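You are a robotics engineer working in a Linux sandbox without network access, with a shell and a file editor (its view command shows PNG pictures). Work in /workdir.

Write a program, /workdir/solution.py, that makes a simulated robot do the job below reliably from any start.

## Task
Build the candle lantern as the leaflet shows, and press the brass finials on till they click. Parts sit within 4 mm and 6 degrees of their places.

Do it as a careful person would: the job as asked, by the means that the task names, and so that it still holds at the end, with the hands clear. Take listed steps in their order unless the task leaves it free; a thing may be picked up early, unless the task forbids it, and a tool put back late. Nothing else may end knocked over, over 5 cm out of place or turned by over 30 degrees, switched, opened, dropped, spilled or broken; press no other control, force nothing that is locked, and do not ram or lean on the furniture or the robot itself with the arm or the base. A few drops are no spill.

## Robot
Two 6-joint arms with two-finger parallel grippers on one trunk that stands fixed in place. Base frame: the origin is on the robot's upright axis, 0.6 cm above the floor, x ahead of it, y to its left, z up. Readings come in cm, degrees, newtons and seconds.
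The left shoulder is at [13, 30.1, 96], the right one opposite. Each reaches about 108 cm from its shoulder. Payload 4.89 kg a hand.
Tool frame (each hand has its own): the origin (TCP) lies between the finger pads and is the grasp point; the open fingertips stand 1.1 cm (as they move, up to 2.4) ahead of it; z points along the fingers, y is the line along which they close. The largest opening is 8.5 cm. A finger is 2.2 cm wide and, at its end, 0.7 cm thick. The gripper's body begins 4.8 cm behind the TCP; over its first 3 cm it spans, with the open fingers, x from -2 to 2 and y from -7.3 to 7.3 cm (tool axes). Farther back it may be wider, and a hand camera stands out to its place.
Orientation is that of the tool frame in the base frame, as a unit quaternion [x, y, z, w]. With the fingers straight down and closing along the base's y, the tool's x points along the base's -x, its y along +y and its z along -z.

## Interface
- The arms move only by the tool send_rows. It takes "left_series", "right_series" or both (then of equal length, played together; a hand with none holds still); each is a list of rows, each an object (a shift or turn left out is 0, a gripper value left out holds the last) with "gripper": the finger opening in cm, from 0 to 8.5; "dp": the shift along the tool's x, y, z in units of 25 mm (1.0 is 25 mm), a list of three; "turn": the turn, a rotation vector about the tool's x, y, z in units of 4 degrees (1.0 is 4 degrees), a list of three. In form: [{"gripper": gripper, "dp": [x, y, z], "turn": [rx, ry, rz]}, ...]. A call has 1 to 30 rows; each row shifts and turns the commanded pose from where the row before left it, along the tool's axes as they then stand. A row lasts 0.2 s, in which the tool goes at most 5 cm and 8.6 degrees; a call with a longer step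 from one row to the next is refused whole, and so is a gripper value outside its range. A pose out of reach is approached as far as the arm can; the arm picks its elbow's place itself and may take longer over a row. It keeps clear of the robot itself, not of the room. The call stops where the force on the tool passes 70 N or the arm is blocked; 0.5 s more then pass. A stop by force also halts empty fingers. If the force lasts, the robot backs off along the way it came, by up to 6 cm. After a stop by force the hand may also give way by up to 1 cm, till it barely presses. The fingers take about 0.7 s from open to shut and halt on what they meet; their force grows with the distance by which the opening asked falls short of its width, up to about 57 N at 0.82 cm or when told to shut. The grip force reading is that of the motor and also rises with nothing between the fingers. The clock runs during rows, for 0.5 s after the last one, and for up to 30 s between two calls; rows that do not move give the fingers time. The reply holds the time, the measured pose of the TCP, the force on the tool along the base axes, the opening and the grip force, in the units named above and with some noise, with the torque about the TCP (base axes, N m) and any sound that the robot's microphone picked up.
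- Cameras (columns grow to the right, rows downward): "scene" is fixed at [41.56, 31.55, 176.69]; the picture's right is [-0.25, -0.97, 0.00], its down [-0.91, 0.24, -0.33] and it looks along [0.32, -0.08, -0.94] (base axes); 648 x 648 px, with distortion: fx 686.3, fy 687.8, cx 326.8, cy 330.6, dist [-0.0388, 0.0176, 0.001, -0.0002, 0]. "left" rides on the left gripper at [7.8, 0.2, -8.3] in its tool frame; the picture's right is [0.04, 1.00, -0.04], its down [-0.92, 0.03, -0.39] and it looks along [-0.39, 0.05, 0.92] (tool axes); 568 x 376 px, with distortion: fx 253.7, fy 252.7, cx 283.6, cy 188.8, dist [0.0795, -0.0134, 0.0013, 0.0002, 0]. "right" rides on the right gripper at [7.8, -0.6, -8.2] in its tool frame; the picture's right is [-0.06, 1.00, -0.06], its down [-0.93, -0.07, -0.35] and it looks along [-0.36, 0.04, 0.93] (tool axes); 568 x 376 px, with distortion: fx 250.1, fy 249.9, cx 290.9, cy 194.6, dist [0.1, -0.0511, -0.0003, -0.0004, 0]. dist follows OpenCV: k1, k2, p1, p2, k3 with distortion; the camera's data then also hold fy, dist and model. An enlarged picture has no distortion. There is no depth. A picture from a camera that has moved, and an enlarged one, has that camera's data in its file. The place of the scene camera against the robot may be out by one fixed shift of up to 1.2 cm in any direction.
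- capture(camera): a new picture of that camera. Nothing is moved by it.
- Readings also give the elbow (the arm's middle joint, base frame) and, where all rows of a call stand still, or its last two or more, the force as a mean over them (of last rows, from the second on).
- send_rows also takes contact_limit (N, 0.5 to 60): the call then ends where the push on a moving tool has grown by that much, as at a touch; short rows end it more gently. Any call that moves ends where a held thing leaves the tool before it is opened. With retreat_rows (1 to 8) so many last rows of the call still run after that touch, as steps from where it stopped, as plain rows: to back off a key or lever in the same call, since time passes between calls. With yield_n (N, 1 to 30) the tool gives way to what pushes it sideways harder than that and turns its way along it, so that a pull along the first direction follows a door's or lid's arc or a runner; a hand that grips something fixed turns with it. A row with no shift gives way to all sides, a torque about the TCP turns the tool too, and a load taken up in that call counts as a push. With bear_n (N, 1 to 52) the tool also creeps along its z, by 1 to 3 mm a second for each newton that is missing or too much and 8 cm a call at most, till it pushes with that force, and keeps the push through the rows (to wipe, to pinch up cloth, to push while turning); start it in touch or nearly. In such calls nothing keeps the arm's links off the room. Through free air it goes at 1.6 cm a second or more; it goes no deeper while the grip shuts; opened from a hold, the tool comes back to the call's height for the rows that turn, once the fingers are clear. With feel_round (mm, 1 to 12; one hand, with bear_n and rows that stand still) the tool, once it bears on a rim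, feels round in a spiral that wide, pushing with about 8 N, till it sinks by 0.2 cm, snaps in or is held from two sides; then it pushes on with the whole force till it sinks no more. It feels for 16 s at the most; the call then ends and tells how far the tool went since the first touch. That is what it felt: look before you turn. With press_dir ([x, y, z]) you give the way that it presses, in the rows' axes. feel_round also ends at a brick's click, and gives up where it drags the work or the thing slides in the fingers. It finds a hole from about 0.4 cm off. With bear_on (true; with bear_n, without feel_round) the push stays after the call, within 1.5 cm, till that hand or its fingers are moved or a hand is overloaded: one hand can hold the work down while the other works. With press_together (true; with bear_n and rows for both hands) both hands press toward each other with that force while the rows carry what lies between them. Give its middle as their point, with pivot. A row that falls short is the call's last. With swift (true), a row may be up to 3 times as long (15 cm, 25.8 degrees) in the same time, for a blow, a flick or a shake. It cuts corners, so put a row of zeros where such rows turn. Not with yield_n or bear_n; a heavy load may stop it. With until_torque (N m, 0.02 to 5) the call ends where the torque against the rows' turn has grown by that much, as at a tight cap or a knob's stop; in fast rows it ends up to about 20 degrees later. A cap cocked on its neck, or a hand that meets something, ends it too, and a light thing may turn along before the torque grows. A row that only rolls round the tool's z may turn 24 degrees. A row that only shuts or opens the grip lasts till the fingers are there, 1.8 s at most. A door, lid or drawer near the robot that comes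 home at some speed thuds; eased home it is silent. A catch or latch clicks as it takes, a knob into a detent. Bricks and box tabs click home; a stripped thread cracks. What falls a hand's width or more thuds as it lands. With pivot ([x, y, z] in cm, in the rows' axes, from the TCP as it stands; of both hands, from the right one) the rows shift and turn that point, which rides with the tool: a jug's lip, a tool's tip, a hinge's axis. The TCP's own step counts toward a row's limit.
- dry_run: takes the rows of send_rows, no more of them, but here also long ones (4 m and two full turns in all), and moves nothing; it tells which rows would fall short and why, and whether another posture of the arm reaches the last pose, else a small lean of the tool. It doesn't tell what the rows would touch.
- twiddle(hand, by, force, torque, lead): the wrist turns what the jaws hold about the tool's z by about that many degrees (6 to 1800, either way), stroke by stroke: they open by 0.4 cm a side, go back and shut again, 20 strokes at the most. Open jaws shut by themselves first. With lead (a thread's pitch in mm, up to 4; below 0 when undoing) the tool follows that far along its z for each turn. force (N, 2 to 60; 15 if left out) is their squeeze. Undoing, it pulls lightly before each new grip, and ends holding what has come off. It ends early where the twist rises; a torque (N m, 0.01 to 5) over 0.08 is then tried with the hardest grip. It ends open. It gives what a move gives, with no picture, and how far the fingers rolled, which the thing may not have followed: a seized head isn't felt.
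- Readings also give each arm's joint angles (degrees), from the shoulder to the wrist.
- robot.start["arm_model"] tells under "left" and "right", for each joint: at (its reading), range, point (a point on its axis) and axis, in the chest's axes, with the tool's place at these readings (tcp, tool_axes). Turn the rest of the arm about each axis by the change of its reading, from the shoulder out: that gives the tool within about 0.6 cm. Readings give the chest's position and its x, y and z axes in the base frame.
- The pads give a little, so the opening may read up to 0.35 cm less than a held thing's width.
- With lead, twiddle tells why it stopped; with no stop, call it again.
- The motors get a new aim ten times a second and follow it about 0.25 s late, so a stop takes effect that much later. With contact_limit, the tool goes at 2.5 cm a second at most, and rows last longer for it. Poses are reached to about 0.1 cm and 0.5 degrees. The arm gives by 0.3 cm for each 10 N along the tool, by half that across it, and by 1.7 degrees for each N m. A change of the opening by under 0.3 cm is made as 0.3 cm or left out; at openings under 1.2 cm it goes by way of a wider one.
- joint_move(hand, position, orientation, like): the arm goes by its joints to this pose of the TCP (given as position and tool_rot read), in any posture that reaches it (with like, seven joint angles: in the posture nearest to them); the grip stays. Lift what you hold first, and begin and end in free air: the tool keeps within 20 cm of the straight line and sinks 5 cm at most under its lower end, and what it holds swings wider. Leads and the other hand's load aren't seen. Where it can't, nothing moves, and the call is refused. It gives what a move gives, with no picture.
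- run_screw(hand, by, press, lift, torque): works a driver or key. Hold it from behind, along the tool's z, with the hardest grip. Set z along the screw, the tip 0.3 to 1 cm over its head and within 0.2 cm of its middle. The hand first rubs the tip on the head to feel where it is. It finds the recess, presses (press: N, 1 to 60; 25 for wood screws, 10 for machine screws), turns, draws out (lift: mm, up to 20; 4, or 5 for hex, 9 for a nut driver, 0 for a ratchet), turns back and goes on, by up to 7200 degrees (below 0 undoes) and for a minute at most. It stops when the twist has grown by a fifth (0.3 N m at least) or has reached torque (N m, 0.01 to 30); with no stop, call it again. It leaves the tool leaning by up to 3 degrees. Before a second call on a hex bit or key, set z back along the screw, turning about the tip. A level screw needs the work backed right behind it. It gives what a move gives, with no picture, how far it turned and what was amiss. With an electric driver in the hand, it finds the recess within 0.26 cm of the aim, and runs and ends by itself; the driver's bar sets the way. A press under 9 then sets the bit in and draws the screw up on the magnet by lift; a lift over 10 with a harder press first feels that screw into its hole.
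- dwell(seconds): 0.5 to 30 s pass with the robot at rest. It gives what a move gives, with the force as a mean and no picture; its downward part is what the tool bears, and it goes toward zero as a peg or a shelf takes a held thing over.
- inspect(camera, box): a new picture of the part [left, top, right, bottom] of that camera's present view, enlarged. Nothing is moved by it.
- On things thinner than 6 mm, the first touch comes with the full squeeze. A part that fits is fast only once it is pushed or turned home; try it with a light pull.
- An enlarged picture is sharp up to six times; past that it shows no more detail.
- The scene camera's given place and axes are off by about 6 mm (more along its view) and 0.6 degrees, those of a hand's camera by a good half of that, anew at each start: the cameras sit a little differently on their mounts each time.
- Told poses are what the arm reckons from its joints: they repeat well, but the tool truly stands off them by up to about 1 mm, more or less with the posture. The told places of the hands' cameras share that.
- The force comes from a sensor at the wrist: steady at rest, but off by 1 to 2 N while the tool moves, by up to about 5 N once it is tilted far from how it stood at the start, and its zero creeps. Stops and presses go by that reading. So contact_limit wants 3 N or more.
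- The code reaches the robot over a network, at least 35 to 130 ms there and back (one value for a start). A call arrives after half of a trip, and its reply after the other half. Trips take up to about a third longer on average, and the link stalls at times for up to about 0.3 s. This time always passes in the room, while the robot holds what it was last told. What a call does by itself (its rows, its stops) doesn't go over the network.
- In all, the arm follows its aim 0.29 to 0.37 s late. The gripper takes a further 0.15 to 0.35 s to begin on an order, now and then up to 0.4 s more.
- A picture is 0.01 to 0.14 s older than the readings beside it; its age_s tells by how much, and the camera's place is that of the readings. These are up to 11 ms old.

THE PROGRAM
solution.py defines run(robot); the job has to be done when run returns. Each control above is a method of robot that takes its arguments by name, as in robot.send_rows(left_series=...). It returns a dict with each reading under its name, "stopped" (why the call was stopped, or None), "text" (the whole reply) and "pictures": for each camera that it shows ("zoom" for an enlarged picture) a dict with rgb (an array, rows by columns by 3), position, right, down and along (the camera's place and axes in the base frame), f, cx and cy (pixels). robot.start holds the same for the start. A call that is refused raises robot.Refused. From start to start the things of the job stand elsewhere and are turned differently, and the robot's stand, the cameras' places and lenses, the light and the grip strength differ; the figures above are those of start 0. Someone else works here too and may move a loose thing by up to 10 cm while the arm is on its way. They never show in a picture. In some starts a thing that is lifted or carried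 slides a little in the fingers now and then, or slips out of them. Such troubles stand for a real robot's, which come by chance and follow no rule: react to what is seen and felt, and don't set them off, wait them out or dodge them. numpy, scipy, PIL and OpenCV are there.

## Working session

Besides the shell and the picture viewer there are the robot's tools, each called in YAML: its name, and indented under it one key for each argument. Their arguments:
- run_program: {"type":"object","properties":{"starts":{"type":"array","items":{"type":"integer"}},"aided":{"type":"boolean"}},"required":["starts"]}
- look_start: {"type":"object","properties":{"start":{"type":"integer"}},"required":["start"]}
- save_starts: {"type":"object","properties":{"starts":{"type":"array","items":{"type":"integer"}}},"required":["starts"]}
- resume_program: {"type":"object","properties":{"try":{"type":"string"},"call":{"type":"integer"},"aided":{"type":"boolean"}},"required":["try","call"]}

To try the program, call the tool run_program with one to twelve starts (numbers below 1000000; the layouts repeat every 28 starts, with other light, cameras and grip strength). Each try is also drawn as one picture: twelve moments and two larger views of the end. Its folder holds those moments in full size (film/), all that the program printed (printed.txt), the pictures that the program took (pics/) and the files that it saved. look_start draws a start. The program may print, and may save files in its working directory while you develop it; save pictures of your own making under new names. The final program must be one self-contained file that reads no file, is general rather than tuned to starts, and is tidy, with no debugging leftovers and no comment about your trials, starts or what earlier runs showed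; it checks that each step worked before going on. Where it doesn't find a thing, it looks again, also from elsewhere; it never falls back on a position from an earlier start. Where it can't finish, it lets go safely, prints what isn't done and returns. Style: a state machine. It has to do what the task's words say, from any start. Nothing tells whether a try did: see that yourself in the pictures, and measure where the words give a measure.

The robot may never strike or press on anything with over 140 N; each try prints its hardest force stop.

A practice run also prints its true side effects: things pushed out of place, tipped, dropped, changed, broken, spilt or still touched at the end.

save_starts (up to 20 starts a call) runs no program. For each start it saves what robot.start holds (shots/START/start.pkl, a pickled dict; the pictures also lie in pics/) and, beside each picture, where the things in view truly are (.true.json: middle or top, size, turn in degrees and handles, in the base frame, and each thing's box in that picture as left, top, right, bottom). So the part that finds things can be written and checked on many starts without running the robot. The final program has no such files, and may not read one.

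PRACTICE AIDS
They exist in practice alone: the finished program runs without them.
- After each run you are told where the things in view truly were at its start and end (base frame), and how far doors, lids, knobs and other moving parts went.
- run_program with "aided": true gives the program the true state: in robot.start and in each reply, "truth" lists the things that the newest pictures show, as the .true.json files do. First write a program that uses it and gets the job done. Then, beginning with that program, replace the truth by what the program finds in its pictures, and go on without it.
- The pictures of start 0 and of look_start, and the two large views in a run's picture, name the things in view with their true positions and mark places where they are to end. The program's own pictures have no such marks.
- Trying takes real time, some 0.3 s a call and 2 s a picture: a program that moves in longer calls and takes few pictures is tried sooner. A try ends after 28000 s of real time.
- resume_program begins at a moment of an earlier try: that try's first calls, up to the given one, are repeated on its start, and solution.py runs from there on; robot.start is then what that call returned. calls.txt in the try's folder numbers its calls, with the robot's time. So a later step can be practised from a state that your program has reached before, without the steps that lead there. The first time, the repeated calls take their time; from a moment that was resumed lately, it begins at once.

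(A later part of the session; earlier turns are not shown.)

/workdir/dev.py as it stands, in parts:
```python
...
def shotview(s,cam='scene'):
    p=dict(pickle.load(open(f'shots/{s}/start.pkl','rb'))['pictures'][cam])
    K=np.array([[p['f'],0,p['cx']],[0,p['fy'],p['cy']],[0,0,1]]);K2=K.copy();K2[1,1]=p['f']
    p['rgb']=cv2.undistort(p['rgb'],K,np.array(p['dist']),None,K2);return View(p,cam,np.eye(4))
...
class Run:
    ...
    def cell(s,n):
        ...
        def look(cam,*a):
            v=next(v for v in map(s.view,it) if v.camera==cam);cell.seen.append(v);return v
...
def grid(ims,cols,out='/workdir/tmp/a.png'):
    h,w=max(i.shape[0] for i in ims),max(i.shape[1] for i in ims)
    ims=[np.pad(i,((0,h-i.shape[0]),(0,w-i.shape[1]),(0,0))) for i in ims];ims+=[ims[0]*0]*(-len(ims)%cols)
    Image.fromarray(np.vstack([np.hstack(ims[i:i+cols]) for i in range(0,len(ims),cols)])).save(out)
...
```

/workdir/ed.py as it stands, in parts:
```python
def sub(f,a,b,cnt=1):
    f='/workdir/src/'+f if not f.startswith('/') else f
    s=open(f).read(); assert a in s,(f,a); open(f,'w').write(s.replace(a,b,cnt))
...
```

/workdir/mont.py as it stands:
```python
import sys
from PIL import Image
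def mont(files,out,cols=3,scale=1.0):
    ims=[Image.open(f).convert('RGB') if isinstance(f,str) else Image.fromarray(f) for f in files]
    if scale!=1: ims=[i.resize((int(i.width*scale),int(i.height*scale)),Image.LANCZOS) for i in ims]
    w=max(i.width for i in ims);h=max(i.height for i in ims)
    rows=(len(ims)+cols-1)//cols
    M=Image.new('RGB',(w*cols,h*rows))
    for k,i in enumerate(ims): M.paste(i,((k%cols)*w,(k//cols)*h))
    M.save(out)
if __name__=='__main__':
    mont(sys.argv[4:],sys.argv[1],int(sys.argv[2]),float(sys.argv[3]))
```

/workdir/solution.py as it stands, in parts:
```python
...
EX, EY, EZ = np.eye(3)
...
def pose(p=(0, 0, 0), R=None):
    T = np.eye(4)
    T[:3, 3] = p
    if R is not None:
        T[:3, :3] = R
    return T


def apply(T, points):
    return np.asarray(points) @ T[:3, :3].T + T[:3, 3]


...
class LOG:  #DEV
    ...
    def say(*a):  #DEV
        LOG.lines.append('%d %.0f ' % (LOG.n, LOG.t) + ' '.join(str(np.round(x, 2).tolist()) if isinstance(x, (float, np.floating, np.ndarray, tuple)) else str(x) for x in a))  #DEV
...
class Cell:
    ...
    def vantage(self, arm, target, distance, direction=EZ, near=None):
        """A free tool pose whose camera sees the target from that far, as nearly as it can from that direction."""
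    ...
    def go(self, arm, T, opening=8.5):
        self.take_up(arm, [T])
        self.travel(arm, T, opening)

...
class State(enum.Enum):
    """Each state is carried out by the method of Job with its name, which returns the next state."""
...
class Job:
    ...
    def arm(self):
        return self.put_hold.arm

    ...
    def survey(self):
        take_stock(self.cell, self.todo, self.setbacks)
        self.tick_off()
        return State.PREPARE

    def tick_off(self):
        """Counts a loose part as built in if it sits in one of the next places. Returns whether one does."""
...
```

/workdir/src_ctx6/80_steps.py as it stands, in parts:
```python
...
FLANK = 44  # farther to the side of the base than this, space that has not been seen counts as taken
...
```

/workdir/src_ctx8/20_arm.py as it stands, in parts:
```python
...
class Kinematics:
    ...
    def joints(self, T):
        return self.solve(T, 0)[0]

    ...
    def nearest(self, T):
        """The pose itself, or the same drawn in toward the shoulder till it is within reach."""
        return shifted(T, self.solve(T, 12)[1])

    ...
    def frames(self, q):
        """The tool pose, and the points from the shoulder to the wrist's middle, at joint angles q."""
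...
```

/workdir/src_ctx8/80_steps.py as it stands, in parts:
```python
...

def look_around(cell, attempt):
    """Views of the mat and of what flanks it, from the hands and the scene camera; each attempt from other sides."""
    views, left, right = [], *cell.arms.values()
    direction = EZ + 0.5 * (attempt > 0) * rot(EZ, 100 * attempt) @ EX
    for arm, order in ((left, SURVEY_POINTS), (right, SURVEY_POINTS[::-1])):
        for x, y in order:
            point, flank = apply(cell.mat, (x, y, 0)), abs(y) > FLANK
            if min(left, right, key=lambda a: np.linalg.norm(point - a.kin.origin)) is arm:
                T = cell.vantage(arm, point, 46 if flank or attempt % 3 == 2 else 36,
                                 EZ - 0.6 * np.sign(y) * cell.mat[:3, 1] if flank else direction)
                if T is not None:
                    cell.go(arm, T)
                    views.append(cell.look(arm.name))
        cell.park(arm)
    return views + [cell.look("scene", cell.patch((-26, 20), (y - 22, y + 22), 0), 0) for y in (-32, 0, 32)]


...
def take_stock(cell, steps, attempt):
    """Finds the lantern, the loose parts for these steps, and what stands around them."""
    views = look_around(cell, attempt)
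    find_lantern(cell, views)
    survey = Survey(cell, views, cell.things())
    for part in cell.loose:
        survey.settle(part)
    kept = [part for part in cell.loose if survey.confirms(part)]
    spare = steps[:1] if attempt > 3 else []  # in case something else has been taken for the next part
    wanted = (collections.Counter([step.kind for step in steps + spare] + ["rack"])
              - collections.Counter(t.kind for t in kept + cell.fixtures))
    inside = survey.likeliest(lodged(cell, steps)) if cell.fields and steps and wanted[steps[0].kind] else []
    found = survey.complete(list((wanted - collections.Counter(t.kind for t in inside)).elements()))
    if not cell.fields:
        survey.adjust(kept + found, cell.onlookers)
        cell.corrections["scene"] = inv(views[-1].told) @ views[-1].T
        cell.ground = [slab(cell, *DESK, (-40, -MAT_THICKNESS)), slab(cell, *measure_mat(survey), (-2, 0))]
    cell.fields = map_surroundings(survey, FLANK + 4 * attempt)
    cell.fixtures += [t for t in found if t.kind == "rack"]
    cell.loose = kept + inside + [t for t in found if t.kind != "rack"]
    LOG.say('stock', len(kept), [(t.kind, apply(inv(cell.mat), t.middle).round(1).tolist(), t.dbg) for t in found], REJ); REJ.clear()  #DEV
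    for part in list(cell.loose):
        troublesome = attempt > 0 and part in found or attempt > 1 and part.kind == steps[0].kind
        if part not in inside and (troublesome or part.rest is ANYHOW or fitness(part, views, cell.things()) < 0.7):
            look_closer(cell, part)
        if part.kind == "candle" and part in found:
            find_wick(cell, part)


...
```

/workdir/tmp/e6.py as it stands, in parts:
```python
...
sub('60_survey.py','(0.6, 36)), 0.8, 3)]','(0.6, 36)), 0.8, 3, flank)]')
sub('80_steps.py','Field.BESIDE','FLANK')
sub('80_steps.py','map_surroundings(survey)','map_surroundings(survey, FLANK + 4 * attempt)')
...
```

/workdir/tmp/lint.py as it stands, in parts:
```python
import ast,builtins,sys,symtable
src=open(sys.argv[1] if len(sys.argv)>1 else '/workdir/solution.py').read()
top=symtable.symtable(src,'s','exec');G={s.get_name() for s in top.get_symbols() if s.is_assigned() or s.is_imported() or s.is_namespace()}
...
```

View /workdir/tmp/a.png

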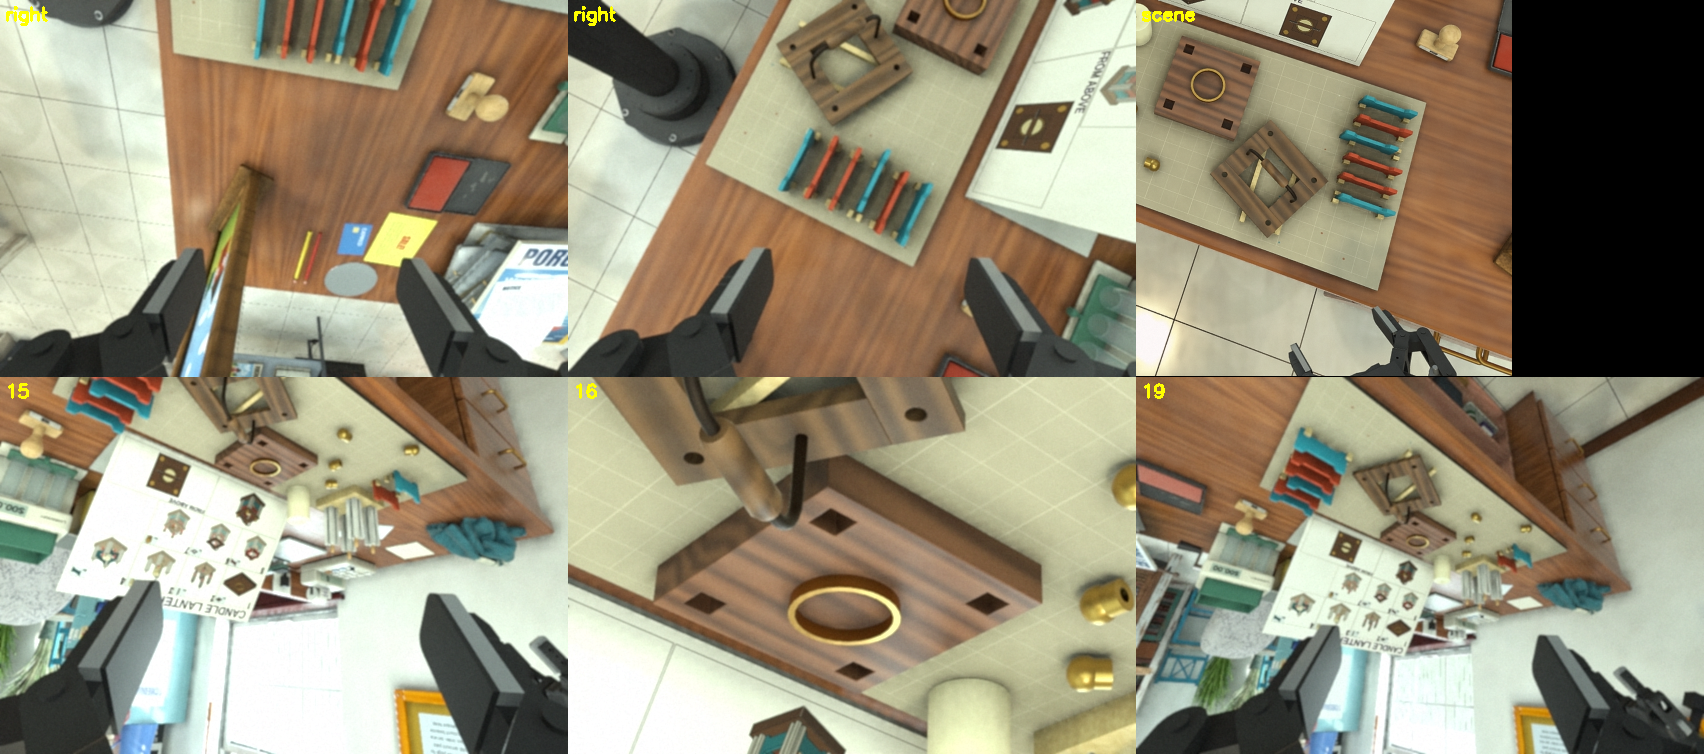

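```bash
cd /workdir && cat src/00_head.py src/05_dev.py inj.sh && sed -n 1,95p src/30_fit.py && grep -n "trespass" -B8 -A8 src/70_plan.py
```

```text
"""Builds the candle lantern of the leaflet: posts, candle, two tiers of slats, top, finials.

Lengths are in cm, angles in degrees, poses are 4 x 4 matrices in the robot's base frame.
"""
import collections
import contextlib
import copy
import enum
import functools
import itertools
import math

import cv2
import numpy as np
from numpy.linalg import inv
from scipy import ndimage
from scipy.spatial import ConvexHull
from scipy.spatial.transform import Rotation

HANDS = ("left", "right")
SLATS = ("teal", "red")
ROUND = ("candle", "finial")
NAMES = dict(base="base", post="post", candle="candle", teal="teal slat", red="red slat", top="top", finial="finial")
MAT_THICKNESS = 1.1
FLANK, TALLEST = 44, 36  # other things may stand from so far to the side of the base on, and be so tall
EX, EY, EZ = np.eye(3)


# ---------------------------------------------------------------- poses

def unit(v):
    v = np.asarray(v, float)
    return v / np.maximum(np.linalg.norm(v, axis=-1, keepdims=True), 1e-12)


def rot(axis, degrees):
    return cv2.Rodrigues(unit(axis) * math.radians(degrees))[0]


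def rotvec(R):
    """The rotation vector of R, in degrees."""
    return Rotation.from_matrix(R).as_rotvec(degrees=True)


def from_rotvec(v):
    return cv2.Rodrigues(np.radians(np.asarray(v, float)))[0]


def pose(p=(0, 0, 0), R=None):
    T = np.eye(4)
    T[:3, 3] = p
    if R is not None:
        T[:3, :3] = R
    return T


def apply(T, points):
    return np.asarray(points) @ T[:3, :3].T + T[:3, 3]


def shifted(T, by):
    return pose(T[:3, 3] + by, T[:3, :3])


def angle_between(a, b):
    return math.degrees(math.acos(np.clip(unit(a) @ unit(b), -1, 1)))


def turn_onto(a, b):
    """The smallest rotation that takes direction a to direction b."""
    axis = np.cross(a, b)
    if np.linalg.norm(axis) < 1e-9:
        axis = np.cross(a, [0.36, 0.48, 0.8])
    return rot(axis, angle_between(a, b))


def heading(v):
    return math.degrees(math.atan2(v[1], v[0]))


def wrap(degrees, period=360):
    return (degrees + period / 2) % period - period / 2


def gap(A, B):
    """Distance and angle between two poses."""
    cos = (np.trace(A[:3, :3].T @ B[:3, :3]) - 1) / 2
    return float(np.linalg.norm(A[:3, 3] - B[:3, 3])), math.degrees(math.acos(np.clip(cos, -1, 1)))


def alike(A, B, distance, angle):
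    return bool(np.less(gap(A, B), (distance, angle)).all())


def blend(A, B, t):
    return pose(A[:3, 3] + (B[:3, 3] - A[:3, 3]) * t, A[:3, :3] @ from_rotvec(rotvec(A[:3, :3].T @ B[:3, :3]) * t))


def line(A, B, step=4.0, turn=8.0):
    """Evenly spaced poses from A (left out) to B."""
    n = max(1, math.ceil(max(np.divide(gap(A, B), (step, turn)))))
    return [blend(A, B, t) for t in np.arange(1, n + 1) / n]


def tool_down(yaw=0.0, lean=0.0, toward=0.0):
    """Tool axes with the fingers down, rolled by yaw, then leant so that they point toward a heading."""
    return rot(rot(EZ, toward) @ -EY, lean) @ rot(EZ, yaw) @ np.diag([-1.0, 1.0, -1.0])


class Setback(Exception):
    """A step did not work out; the state machine decides what comes next."""

import pickle, time, traceback, sys  #DEV
class LOG:  #DEV
    lines, views, t, n, cell, fresh = [], [], 0.0, 0, None, True  #DEV
    INJECT, rng, DECAY, LATEST, STOP = dict(), None, 0.4, 28, None  #DEV
    def dice(arm):  #DEV
        LOG.rng = LOG.rng or np.random.default_rng(int(arm.robot.start['pictures']['scene']['rgb'].sum())); return LOG.rng  #DEV
    def say(*a):  #DEV
        LOG.lines.append('%d %.0f ' % (LOG.n, LOG.t) + ' '.join(str(np.round(x, 2).tolist()) if isinstance(x, (float, np.floating, np.ndarray, tuple)) else str(x) for x in a))  #DEV
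    def call(arm, rows, options):  #DEV
        LOG.t, LOG.n = arm.reply['time_s'], LOG.n + 1  #DEV
        extra = {k: v for k, v in arm.reply.items() if not k.startswith(('left', 'right', 'chest', 'stopped ', 'hardest', 'stops')) and k not in ('text', 'pictures', 'time_s') and v}  #DEV
        LOG.say('   >', arm.name, len(rows), options or '', arm.at[:3, 3], 'w', float(arm.width), 'F', arm.force.round(1), extra.get('heard', ''), str(extra or '').replace('the force on the tool changed by as much as was asked', 'TOUCH')[:110])  #DEV
    def view(cell, v):  #DEV
        LOG.n += 1  #DEV
        LOG.views.append((LOG.n, v.camera, cv2.imencode('.png', v.rgb)[1], v.f, v.centre, v.told, v.T.copy(), v.mat_tint, {n: (a.at.copy(), a.joints.copy(), a.width) for n, a in cell.arms.items()}, [[(t.kind, t.T.copy(), t.rest and tuple(t.rest)) for t in g] for g in (cell.fixtures, cell.built, cell.loose)]))  #DEV
    def save(cell):  #DEV
        open('log.txt', 'w').write('\n'.join(LOG.lines) + '\n')  #DEV
        pickle.dump(dict(views=LOG.views, start=dict(cell.robot.start), scale=cell.kit.scale, mat=cell.mat, corrections=cell.corrections, tints=cell.mat_tints, fields=[f.__dict__ for f in cell.fields], ground=[g.solid.vertices for g in cell.ground]), open('log.pkl', 'wb'))  #DEV
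def sixD(T): return np.r_[T[:3, 3], rotvec(T[:3, :3])]  #DEV
#!/bin/bash
# usage: inj.sh "teal=0.7, red=0.7" DECAY LATEST STOP
./mk.sh && sed -i "s/INJECT, rng, DECAY, LATEST, STOP = dict(), None, 0.4, 28, None/INJECT, rng, DECAY, LATEST, STOP = dict($1), None, $2, $3, '$4'/" solution.py && grep -n "DECAY, LATEST" solution.py

# ---------------------------------------------------------------- fitting shapes to pictures

# Mean and spread of log red/green, log blue/green and log brightness, all taken against the mat's.
PALETTE = dict(mat=((0.0, 0.0, -0.18), (0.022, 0.035, 0.28)), desk=((0.32, -0.22, -0.42), (0.06, 0.1, 0.25)),
               teal=((-0.92, 0.16, -0.72), (0.3, 0.08, 0.4)), red=((0.82, -0.1, -0.95), (0.17, 0.25, 0.4)),
               wood=((0.215, -0.07, -0.6), (0.045, 0.065, 0.3)), grey=((-0.05, 0.09, -0.05), (0.025, 0.03, 0.3)),
               wax=((-0.04, -0.03, 0.22), (0.04, 0.05, 0.17)), brass=((0.19, -0.6, -0.35), (0.07, 0.15, 0.3)),
               pine=((0.06, -0.19, -0.25), (0.03, 0.05, 0.3)), black=((-0.06, 0.12, -1.2), (0.05, 0.06, 0.3)),
               other=((0.0, 0.0, -0.7), (0.7, 0.7, 1.5)))
PALE = ("grey", "wax", "pine")


def tints(rgb):
    log = np.log(np.asarray(rgb, np.float32) + 6)
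    return np.stack([log[..., 0] - log[..., 1], log[..., 2] - log[..., 1], log.mean(-1)], -1)


def whitened(rgb):
    return (rgb.max(-1) > 251) & (rgb.min(-1) > 200)


class View:
    """An enlarged picture with the pose of its camera (x right, y down, z along the view)."""

    def __init__(self, picture, camera, correction, mat_tint=None):
        self.rgb, self.camera = np.ascontiguousarray(picture["rgb"], np.uint8), camera
        self.f, self.centre = picture["f"], np.array([picture["cx"], picture["cy"]])
        self.told = camera_pose(picture)
        self.T = self.told @ correction
        self.mat_tint = mat_tint
        self.screens = []

    def glare(self):
        """Where pale things cannot be told from the mat, if this camera overexposes it."""
        return np.uint8(whitened(self.rgb) & (self.mat_tint is not None and self.mat_tint[2] > 5.47))

    def colours(self):
        """For each colour of the palette, how likely each pixel is to show it, in percent."""
        smooth = cv2.GaussianBlur(self.rgb.astype(np.float32), (0, 0), 0.7)
        tint = tints(smooth) - self.mat_tint
        mat = (abs(tint) < (0.015, 0.02, 0.45)).all(-1)
        if mat.mean() > 0.04 and not self.glare.any():
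            tint[..., 2] -= np.percentile(tint[mat, 2], 60)
        grain = (2.0 / (smooth[..., 1] + 6)) ** 2
        odds = np.zeros((len(PALETTE),) + grain.shape, np.float32)
        for layer, (name, (means, spreads)) in zip(odds, PALETTE.items()):
            layer += 70 * self.glare * (name == "mat")
            for k, (mean, spread) in enumerate(zip(means, spreads)):
                layer -= 0.35 * ((tint[..., k] - mean) ** 2 / (spread ** 2 + grain) + np.log(spread ** 2 + grain))
        odds -= odds.max(0)
        total = np.exp(odds, out=odds).sum(0)
        return {name: np.uint8(100 * layer / total + 0.5) for name, layer in zip(PALETTE, odds)}

    def share(self, *colours):
        """How likely each pixel is to show one of these colours."""
        return np.float32(sum(self.colours[colour] for colour in colours)) / 100

    def slopes(self):
        """Colour gradients along the columns and rows, in ten thousandths of the local brightness."""
        smooth = cv2.GaussianBlur(self.rgb.astype(np.float32), (0, 0), 0.9)
        level = cv2.GaussianBlur(smooth.mean(2), (0, 0), 5)[..., None] + 25
        return [np.int16(cv2.Scharr(smooth, cv2.CV_32F, a, 1 - a) * (1e4 / 32 / level)) for a in (1, 0)]

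    def project(self, points):
        p = (points - self.T[:3, 3]) @ self.T[:3, :3]
        return p[..., :2] / np.maximum(p[..., 2:], 0.1) * self.f + self.centre

    def shows(self, pixels, border=3):
        return ((pixels > border) & (pixels < np.array(self.rgb.shape[1::-1]) - 1 - border)).all(-1)

    def hidden(self, points, things, own=None):
        """Which points lie behind the robot or one of the things."""
        eye, hidden = self.T[:3, 3], np.zeros(len(points), bool)
        rays = unit(points - eye)
        for thing in list(things) + self.screens:
            to = thing.middle - eye
            rows = ~hidden & (to @ to - (rays @ to) ** 2 < (thing.solid.radius + 0.5) ** 2)
            if rows.any():
                back = inv(thing.T)
                hidden[rows] = thing.solid.hides(apply(back, points[rows]), apply(back, eye),
                                                 -0.012 if thing is own else thing.fuzz - 0.012)
        return hidden

    def draw(self, thing):
        """Yields, for each piece of a thing, its window in the picture, its depth there and its colour."""
        back, size = inv(thing.T) @ self.T, self.rgb.shape[1::-1]
        for k, corners in enumerate(thing.solid.corners):
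            pixels = self.project(apply(thing.T, corners))
            (left, top), (right, bottom) = np.clip([pixels.min(0), pixels.max(0) + 2], 0, size).astype(int)
            if left < right and top < bottom:
                v, u = np.mgrid[top:bottom, left:right]
181-        passed[1, :, 2, 3] += spot.lead
182-        passed[2, :, :3, 3] -= back[:, None] * T[:, :3, 2]
183-        cost = (cost + spot.cost) / 2 + self.UNTESTED + 12 * (1 + T[:, 2, 2]) + 10 * abs(T[:, 2, 1])
184-        cost += 20 * (0.5 - T[:, 2, :3] @ unit(cell.mounts["left"][:3, 3] - 4 * EZ)).clip(0)  # a low camera
185-        failures = sum((np.linalg.norm(offset[:, :3, 3], axis=1) < 5) & (abs(offset[:, 1, 1]) > 0.9)
186-                       for offset in (inv(failed) @ T for failed in cell.misgrips))
187-        cost += np.where(failures > 1, np.inf, 50 * failures)
188-        costs = np.full((len(self.arms),) + tools.shape[:2], np.inf)
189:        costs[:, grip, turn] = [cost + arm.kin.strain(passed).max(0) + 4 * cell.trespass(arm, T) for arm in self.arms]
190-        return costs
191-
192-    def best_way(self):
193-        """The entries of costs along the cheapest way, from the first pick to the last release; or None."""
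194-        costs = self.costs.min(3).reshape(len(self.spots), -1)
195-        lying, holding = np.full(len(costs), np.inf), np.full(costs.shape[1], np.inf)
196-        lying[self.starts] = 0
197-        if self.held:
```

```bash
cd /workdir && cat > tmp/fl.py <<'E'
from dev import *
ims=[]
for s in sorted(map(int,os.listdir('shots'))):
    if s<28: continue
    p=pickle.load(open(f'shots/{s}/start.pkl','rb'))['pictures']['scene']['rgb']
    im=cv2.resize(p,(200,200),interpolation=cv2.INTER_AREA);cv2.putText(im,str(s),(3,195),0,0.6,(255,0,0),2);ims.append(im)
print(len(ims));grid(ims,10)
E
./py tmp/fl.py
```

```text
80
```

View /workdir/tmp/a.png

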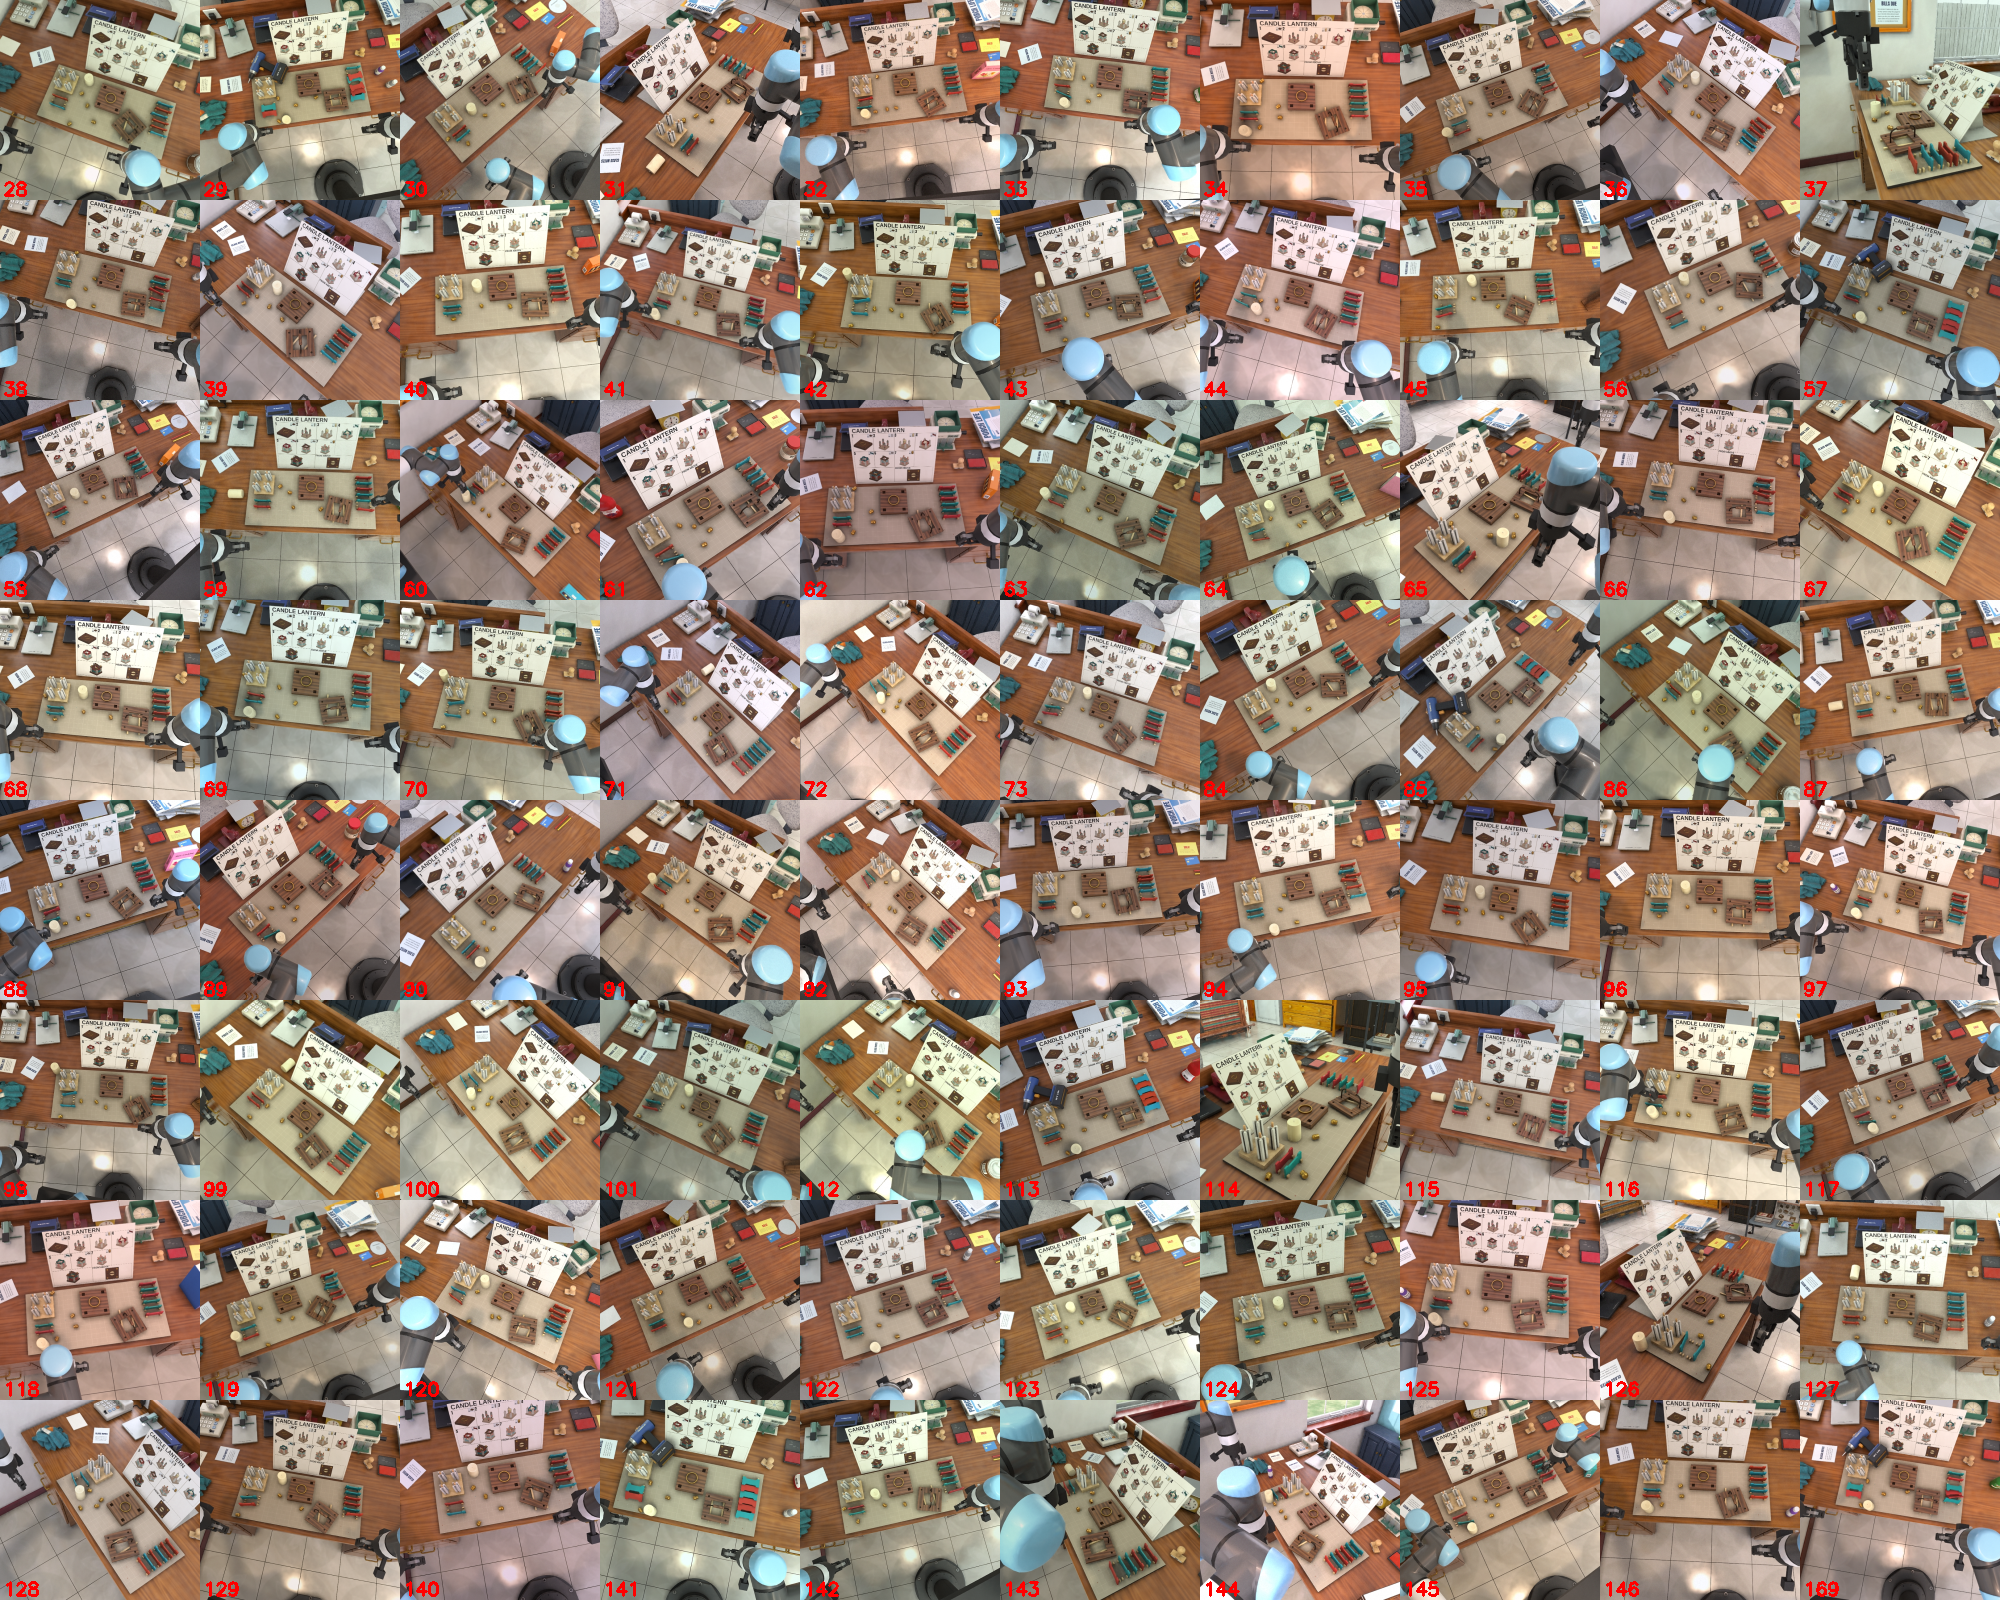

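```bash
cd /workdir && cat > tmp/e.py <<'E'
exec(open('ed.py').read())
sub('80_steps.py','''def look_around(cell, attempt):''','''def look_aside(cell, arm):
    """Three views of the mat's flank on this hand's side, from places close together; none if it can't get there."""
    side, views = arm.kin.side, []
    T = cell.vantage(arm, apply(cell.mat, (-8, side * (FLANK + 10), 18)), 44, EZ - side * cell.mat[:3, 1])
    for shift in ((0, 0, 0), (3, 0, 0), (1.5, -2.6, 0)) if T is not None else ():
        cell.go(arm, arm.kin.nearest(T @ pose(cell.mounts[arm.name][:3, :3] @ shift)))
        views.append(cell.look(arm.name))
    LOG.say('aside', len(views))  #DEV
    return views


def look_around(cell, attempt):''')
sub('80_steps.py','''        for x, y in order:
''','''        if not cell.fields:
            look_aside(cell, arm)
        for x, y in order:
''')
E
python3 tmp/e.py && ./inj.sh "" 0.4 28 post && sed -i 's/^        self.tick_off()\n        return State.PREPARE//' solution.py && python3 - <<'E'
s=open('/workdir/solution.py').read()
s=s.replace("        self.tick_off()\n        return State.PREPARE","        self.tick_off()\n        return State.FINISH")
open('/workdir/solution.py','w').write(s)
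E
grep -n "side = " src/20_arm.py; ./py - <<'E'
from dev import *
r=Run('032_start28');c=r.cell(20)
for a in c.arms.values():
    side=a.kin.side
    T=c.vantage(a,apply(c.mat,(-8,side*54,18)),44,EZ-side*c.mat[:3,1]);C=inv(c.mat)@T@c.mounts[a.name]
    print(a.name,side,C[:3,3],C[:3,2],C[:3,1],a.kin.joints(T));print(apply(inv(c.mat),a.kin.frames(a.kin.joints(T))[1]))
E
```

```text
2730 solution.py
116:    INJECT, rng, DECAY, LATEST, STOP = dict(), None, 0.4, 28, 'post'  #DEV
10:        self.side = 1.0 if model["axis"][0][2] < 0 else -1.0
44:        inside = ((q > self.limits[:, 0] + margin) & (q < self.limits[:, 1] - margin)).all(-1)
78:        aside = self.offset * v
left 1.0 [-6.233 23.231 49.403] [-0.04   0.699 -0.714] [-0.512  0.599  0.616] [-11.366  22.525  60.851  99.248 108.24   97.75 ]
[[-75.909   8.526  19.369]
 [-60.128  12.523  58.623]
 [-63.417  25.51   58.623]
 [-25.679  35.068  63.143]
 [-22.389  22.081  63.143]
 [-13.061  24.444  65.879]]
right -1.0 [-12.059 -23.451  49.405] [ 0.092 -0.694 -0.714] [ 0.084 -0.709  0.7  ] [ 18.213  35.347  34.646  68.245 113.94  104.301]
[[-79.84  -49.88   19.369]
 [-56.894 -41.045  54.036]
 [-52.08  -53.548  54.036]
 [-17.703 -40.311  67.449]
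 [-22.517 -27.808  67.449]
 [-13.19  -24.216  67.144]]
```

run_program:
  starts: [28,88,118,64,62,41]

```text
start 28: the program ran to its end; ended at 94 s after 51 calls; force stops 0; side effects: none; picture: runs/033_start28/film.png
truly, at the start (base frame, cm): grooved post middle [89.4, 44.8, 83.0], turned 87.0 degrees; grooved post middle [89.1, 39.1, 83.0], turned 87.0 degrees; grooved post middle [83.2, 45.1, 83.0], turned 88.0 degrees; grooved post middle [82.9, 39.4, 83.0], turned 174.0 degrees; teal slat middle [72.0, 42.4, 78.6], turned -94.0 degrees; teal slat middle [82.5, -10.1, 78.6], turned 87.0 degrees; teal slat middle [72.8, -11.6, 78.6], turned 87.0 degrees; teal slat middle [88.9, -11.9, 78.6], turned -93.0 degrees; red slat middle [76.9, 42.6, 78.6], turned -93.0 degrees; red slat middle [79.2, -11.4, 78.6], turned 87.0 degrees; red slat middle [76.0, -11.2, 78.6], turned 87.0 degrees; red slat middle [85.7, -11.7, 78.6], turned -93.0 degrees; pillar candle middle [90.4, 30.5, 80.2], turned 78.0 degrees; lantern top middle [72.8, 3.4, 80.9], turned 58.0 degrees; brass finial middle [82.7, 32.3, 77.5], turned 129.0 degrees; brass finial middle [69.6, 21.5, 77.5], turned 83.0 degrees
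truly, at the end (base frame, cm): grooved post middle [89.4, 44.8, 83.0], turned 87.0 degrees; grooved post middle [89.1, 39.1, 83.0], turned 87.0 degrees; grooved post middle [83.2, 45.1, 83.0], turned 88.0 degrees; grooved post middle [82.9, 39.4, 83.0], turned 174.0 degrees; teal slat middle [72.0, 42.4, 78.6], turned -94.0 degrees; teal slat middle [82.5, -10.1, 78.6], turned 87.0 degrees; teal slat middle [72.8, -11.6, 78.6], turned 87.0 degrees; teal slat middle [88.9, -11.9, 78.6], turned -93.0 degrees; red slat middle [76.9, 42.6, 78.6], turned -93.0 degrees; red slat middle [79.2, -11.4, 78.6], turned 87.0 degrees; red slat middle [76.0, -11.2, 78.6], turned 87.0 degrees; red slat middle [85.7, -11.7, 78.6], turned -93.0 degrees; pillar candle middle [90.4, 30.5, 80.2], turned 78.0 degrees; lantern top middle [72.8, 3.4, 80.9], turned 58.0 degrees; brass finial middle [82.7, 32.3, 77.5], turned 129.0 degrees; brass finial middle [69.6, 21.5, 77.5], turned 83.0 degrees
tiers [ 0.034 -0.069]
Not done: 4 x post not put in, 1 x candle not put in, 4 x teal slat not put in, 4 x red slat not put in, 1 x top not put in, 4 x finial not put in.
t 63 n 51 cpu 55

start 88: the program ran to its end; ended at 96 s after 50 calls; force stops 0; side effects: none; picture: runs/033_start88/film.png
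truly, at the start (base frame, cm): grooved post middle [86.5, 47.2, 84.6], turned 92.0 degrees; grooved post middle [86.7, 41.3, 84.6], turned 88.0 degrees; grooved post middle [80.0, 46.9, 84.6], turned -84.0 degrees; grooved post middle [80.3, 41.0, 84.6], turned 92.0 degrees; teal slat middle [91.4, -12.0, 80.1], turned 92.0 degrees; teal slat middle [70.4, 43.6, 80.1], turned 92.0 degrees; teal slat middle [77.9, -12.5, 80.1], turned 92.0 degrees; teal slat middle [88.0, -12.1, 80.1], turned 92.0 degrees; red slat middle [81.3, -12.4, 80.1], turned -88.0 degrees; red slat middle [75.5, 42.6, 80.1], turned -81.0 degrees; red slat middle [74.6, -12.6, 80.1], turned -88.0 degrees; red slat middle [84.7, -12.2, 80.1], turned 92.0 degrees; pillar candle middle [66.0, 42.6, 81.7], turned 2.0 degrees; lantern top middle [70.0, 2.3, 82.4], turned 116.0 degrees; brass finial middle [90.2, 34.7, 78.9], turned 166.0 degrees; brass finial middle [68.4, 29.9, 78.9], turned -172.0 degrees
truly, at the end (base frame, cm): grooved post middle [86.5, 47.2, 84.6], turned 92.0 degrees; grooved post middle [86.7, 41.3, 84.6], turned 88.0 degrees; grooved post middle [80.0, 46.9, 84.6], turned -84.0 degrees; grooved post middle [80.3, 41.0, 84.6], turned 92.0 degrees; teal slat middle [91.4, -12.0, 80.1], turned 92.0 degrees; teal slat middle [70.4, 43.6, 80.1], turned 92.0 degrees; teal slat middle [77.9, -12.5, 80.1], turned 92.0 degrees; teal slat middle [88.0, -12.1, 80.1], turned 92.0 degrees; red slat middle [81.3, -12.4, 80.1], turned -88.0 degrees; red slat middle [75.5, 42.6, 80.1], turned -81.0 degrees; red slat middle [74.6, -12.6, 80.1], turned -88.0 degrees; red slat middle [84.7, -12.2, 80.1], turned 92.0 degrees; pillar candle middle [66.0, 42.6, 81.7], turned 2.0 degrees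; lantern top middle [70.0, 2.3, 82.4], turned 116.0 degrees; brass finial middle [90.2, 34.7, 78.9], turned 166.0 degrees; brass finial middle [68.4, 29.9, 78.9], turned -172.0 degrees
tiers [ 0.052 -0.089]
Not done: 4 x post not put in, 1 x candle not put in, 4 x teal slat not put in, 4 x red slat not put in, 1 x top not put in, 4 x finial not put in.
t 65 n 50 cpu 60

start 118: the program ran to its end; ended at 94 s after 51 calls; force stops 0; side effects: none; picture: runs/033_start118/film.png
truly, at the start (base frame, cm): grooved post middle [88.3, 50.3, 82.7], turned 91.0 degrees; grooved post middle [88.4, 44.7, 82.7], turned 91.0 degrees; grooved post middle [82.2, 50.2, 82.7], turned 91.0 degrees; grooved post middle [82.3, 44.6, 82.7], turned 91.0 degrees; red slat middle [91.7, -5.8, 78.4], turned 91.0 degrees; red slat middle [72.9, 47.2, 78.4], turned 91.0 degrees; red slat middle [85.3, -6.0, 78.4], turned -89.0 degrees; red slat middle [75.7, -6.1, 78.4], turned 91.0 degrees; teal slat middle [88.5, -5.9, 78.4], turned 91.0 degrees; teal slat middle [82.1, -6.0, 78.4], turned -89.0 degrees; teal slat middle [78.9, -6.1, 78.4], turned 91.0 degrees; teal slat middle [76.1, 47.3, 78.4], turned 91.0 degrees; pillar candle middle [66.9, 48.0, 80.0], turned -166.0 degrees; lantern top middle [72.3, 6.9, 80.6], turned 22.0 degrees; brass finial middle [92.9, 42.7, 77.3], turned -51.0 degrees; brass finial middle [79.8, 33.4, 77.3], turned 126.0 degrees
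truly, at the end (base frame, cm): grooved post middle [88.3, 50.3, 82.7], turned 91.0 degrees; grooved post middle [88.4, 44.7, 82.7], turned 91.0 degrees; grooved post middle [82.2, 50.2, 82.7], turned 91.0 degrees; grooved post middle [82.3, 44.6, 82.7], turned 91.0 degrees; red slat middle [91.7, -5.8, 78.4], turned 91.0 degrees; red slat middle [72.9, 47.2, 78.4], turned 91.0 degrees; red slat middle [85.3, -6.0, 78.4], turned -89.0 degrees; red slat middle [75.7, -6.1, 78.4], turned 91.0 degrees; teal slat middle [88.5, -5.9, 78.4], turned 91.0 degrees; teal slat middle [82.1, -6.0, 78.4], turned -89.0 degrees; teal slat middle [78.9, -6.1, 78.4], turned 91.0 degrees; teal slat middle [76.1, 47.3, 78.4], turned 91.0 degrees; pillar candle middle [66.9, 48.0, 80.0], turned -166.0 degrees; lantern top middle [72.3, 6.9, 80.6], turned 22.0 degrees; brass finial middle [92.9, 42.7, 77.3], turned -51.0 degrees; brass finial middle [79.8, 33.4, 77.3], turned 126.0 degrees
tiers [-0.063  0.05 ]
Not done: 4 x post not put in, 1 x candle not put in, 4 x red slat not put in, 4 x teal slat not put in, 1 x top not put in, 4 x finial not put in.
t 63 n 51 cpu 62

start 64: the program ran to its end; ended at 97 s after 51 calls; force stops 0; side effects: none; picture: runs/033_start64/film.png
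truly, at the start (base frame, cm): grooved post middle [72.1, 76.7, 84.9], turned 105.0 degrees; grooved post middle [73.6, 70.9, 84.9], turned 105.0 degrees; grooved post middle [65.8, 75.0, 84.9], turned 105.0 degrees; grooved post middle [67.3, 69.3, 84.9], turned 105.0 degrees; teal slat middle [76.7, 16.3, 80.3], turned 105.0 degrees; teal slat middle [79.4, 19.0, 80.3], turned -77.0 degrees; teal slat middle [74.9, 15.6, 80.3], turned 104.0 degrees; teal slat middle [60.3, 70.5, 80.3], turned 105.0 degrees; red slat middle [86.0, 20.3, 80.3], turned 102.0 degrees; red slat middle [83.2, 18.0, 80.3], turned -75.0 degrees; red slat middle [89.8, 19.8, 80.3], turned 105.0 degrees; red slat middle [55.7, 68.1, 80.3], turned 94.0 degrees; pillar candle middle [74.1, 62.3, 81.9], turned -106.0 degrees; lantern top middle [66.9, 28.7, 82.7], turned 121.0 degrees; brass finial middle [67.2, 62.4, 79.1], turned -28.0 degrees; brass finial middle [61.5, 45.9, 79.1], turned 42.0 degrees
truly, at the end (base frame, cm): grooved post middle [72.1, 76.7, 84.9], turned 105.0 degrees; grooved post middle [73.6, 70.9, 84.9], turned 105.0 degrees; grooved post middle [65.8, 75.0, 84.9], turned 105.0 degrees; grooved post middle [67.3, 69.3, 84.9], turned 105.0 degrees; teal slat middle [76.7, 16.3, 80.3], turned 105.0 degrees; teal slat middle [79.4, 19.0, 80.3], turned -77.0 degrees; teal slat middle [74.9, 15.6, 80.3], turned 104.0 degrees; teal slat middle [60.3, 70.5, 80.3], turned 105.0 degrees; red slat middle [86.0, 20.3, 80.3], turned 102.0 degrees; red slat middle [83.2, 18.0, 80.3], turned -75.0 degrees; red slat middle [89.8, 19.8, 80.3], turned 105.0 degrees; red slat middle [55.7, 68.1, 80.3], turned 94.0 degrees; pillar candle middle [74.1, 62.3, 81.9], turned -106.0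 degrees; lantern top middle [66.9, 28.7, 82.7], turned 121.0 degrees; brass finial middle [67.2, 62.4, 79.1], turned -28.0 degrees; brass finial middle [61.5, 45.9, 79.1], turned 42.0 degrees
tiers [ 0.038 -0.076]
Not done: 4 x post not put in, 1 x candle not put in, 4 x teal slat not put in, 4 x red slat not put in, 1 x top not put in, 4 x finial not put in.
t 67 n 51 cpu 52

start 62: the program ran to its end; ended at 94 s after 50 calls; force stops 0; side effects: none; picture: runs/033_start62/film.png
truly, at the start (base frame, cm): grooved post middle [88.3, 50.3, 82.7], turned 91.0 degrees; grooved post middle [88.4, 44.7, 82.7], turned 91.0 degrees; grooved post middle [82.2, 50.2, 82.7], turned 91.0 degrees; grooved post middle [82.3, 44.6, 82.7], turned 91.0 degrees; red slat middle [91.7, -5.8, 78.4], turned 91.0 degrees; red slat middle [72.9, 47.2, 78.4], turned 91.0 degrees; red slat middle [85.3, -6.0, 78.4], turned -89.0 degrees; red slat middle [75.7, -6.1, 78.4], turned 91.0 degrees; teal slat middle [88.5, -5.9, 78.4], turned 91.0 degrees; teal slat middle [82.1, -6.0, 78.4], turned -89.0 degrees; teal slat middle [78.9, -6.1, 78.4], turned 91.0 degrees; teal slat middle [76.1, 47.3, 78.4], turned 91.0 degrees; pillar candle middle [66.9, 48.0, 80.0], turned -166.0 degrees; lantern top middle [72.3, 6.9, 80.6], turned 22.0 degrees; brass finial middle [92.9, 42.7, 77.3], turned -51.0 degrees; brass finial middle [79.8, 33.4, 77.3], turned 126.0 degrees
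truly, at the end (base frame, cm): grooved post middle [88.3, 50.3, 82.7], turned 91.0 degrees; grooved post middle [88.4, 44.7, 82.7], turned 91.0 degrees; grooved post middle [82.2, 50.2, 82.7], turned 91.0 degrees; grooved post middle [82.3, 44.6, 82.7], turned 91.0 degrees; red slat middle [91.7, -5.8, 78.4], turned 91.0 degrees; red slat middle [72.9, 47.2, 78.4], turned 91.0 degrees; red slat middle [85.3, -6.0, 78.4], turned -89.0 degrees; red slat middle [75.7, -6.1, 78.4], turned 91.0 degrees; teal slat middle [88.5, -5.9, 78.4], turned 91.0 degrees; teal slat middle [82.1, -6.0, 78.4], turned -89.0 degrees; teal slat middle [78.9, -6.1, 78.4], turned 91.0 degrees; teal slat middle [76.1, 47.3, 78.4], turned 91.0 degrees; pillar candle middle [66.9, 48.0, 80.0], turned -166.0 degrees; lantern top middle [72.3, 6.9, 80.6], turned 22.0 degrees; brass finial middle [92.9, 42.7, 77.3], turned -51.0 degrees; brass finial middle [79.8, 33.4, 77.3], turned 126.0 degrees
tiers [-0.06   0.052]
Not done: 4 x post not put in, 1 x candle not put in, 4 x red slat not put in, 4 x teal slat not put in, 1 x top not put in, 4 x finial not put in.
t 64 n 50 cpu 51

start 41: the program ran to its end; ended at 117 s after 64 calls; force stops 0; side effects: none; picture: runs/033_start41/film.png
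truly, at the start (base frame, cm): grooved post middle [96.4, 25.0, 83.7], turned 77.0 degrees; grooved post middle [95.0, 19.3, 83.7], turned 77.0 degrees; grooved post middle [90.2, 26.4, 83.7], turned 77.0 degrees; grooved post middle [88.9, 20.7, 83.7], turned 77.0 degrees; teal slat middle [72.6, -29.5, 79.3], turned -103.0 degrees; teal slat middle [79.1, -31.0, 79.3], turned 77.0 degrees; teal slat middle [69.4, -28.7, 79.3], turned 77.0 degrees; teal slat middle [78.5, 25.9, 79.3], turned -104.0 degrees; red slat middle [82.3, -31.7, 79.3], turned 77.0 degrees; red slat middle [75.8, -31.6, 79.3], turned 73.0 degrees; red slat middle [85.6, -32.5, 79.3], turned -103.0 degrees; red slat middle [81.8, 24.1, 79.3], turned -108.0 degrees; pillar candle middle [72.7, 27.7, 80.8], turned 130.0 degrees; lantern top middle [69.2, -14.9, 81.6], turned 92.0 degrees; brass finial middle [94.4, 30.3, 78.1], turned -152.0 degrees; brass finial middle [75.3, 4.2, 78.1], turned 139.0 degrees
truly, at the end (base frame, cm): grooved post middle [96.4, 25.0, 83.7], turned 77.0 degrees; grooved post middle [95.0, 19.3, 83.7], turned 77.0 degrees; grooved post middle [90.2, 26.4, 83.7], turned 77.0 degrees; grooved post middle [88.9, 20.7, 83.7], turned 77.0 degrees; teal slat middle [72.6, -29.5, 79.3], turned -103.0 degrees; teal slat middle [79.1, -31.0, 79.3], turned 77.0 degrees; teal slat middle [69.4, -28.7, 79.3], turned 77.0 degrees; teal slat middle [78.5, 25.9, 79.3], turned -104.0 degrees; red slat middle [82.3, -31.7, 79.3], turned 77.0 degrees; red slat middle [75.8, -31.6, 79.3], turned 73.0 degrees; red slat middle [85.6, -32.5, 79.3], turned -103.0 degrees; red slat middle [81.8, 24.1, 79.3], turned -108.0 degrees; pillar candle middle [72.7, 27.7, 80.8], turned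 130.0 degrees; lantern top middle [69.2, -14.9, 81.6], turned 92.0 degrees; brass finial middle [94.4, 30.3, 78.1], turned -152.0 degrees; brass finial middle [75.3, 4.2, 78.1], turned 139.0 degrees
tiers [ 0.04  -0.075]
Not done: 4 x post not put in, 1 x candle not put in, 4 x teal slat not put in, 4 x red slat not put in, 1 x top not put in, 4 x finial not put in.
t 117 n 64 cpu 56
```

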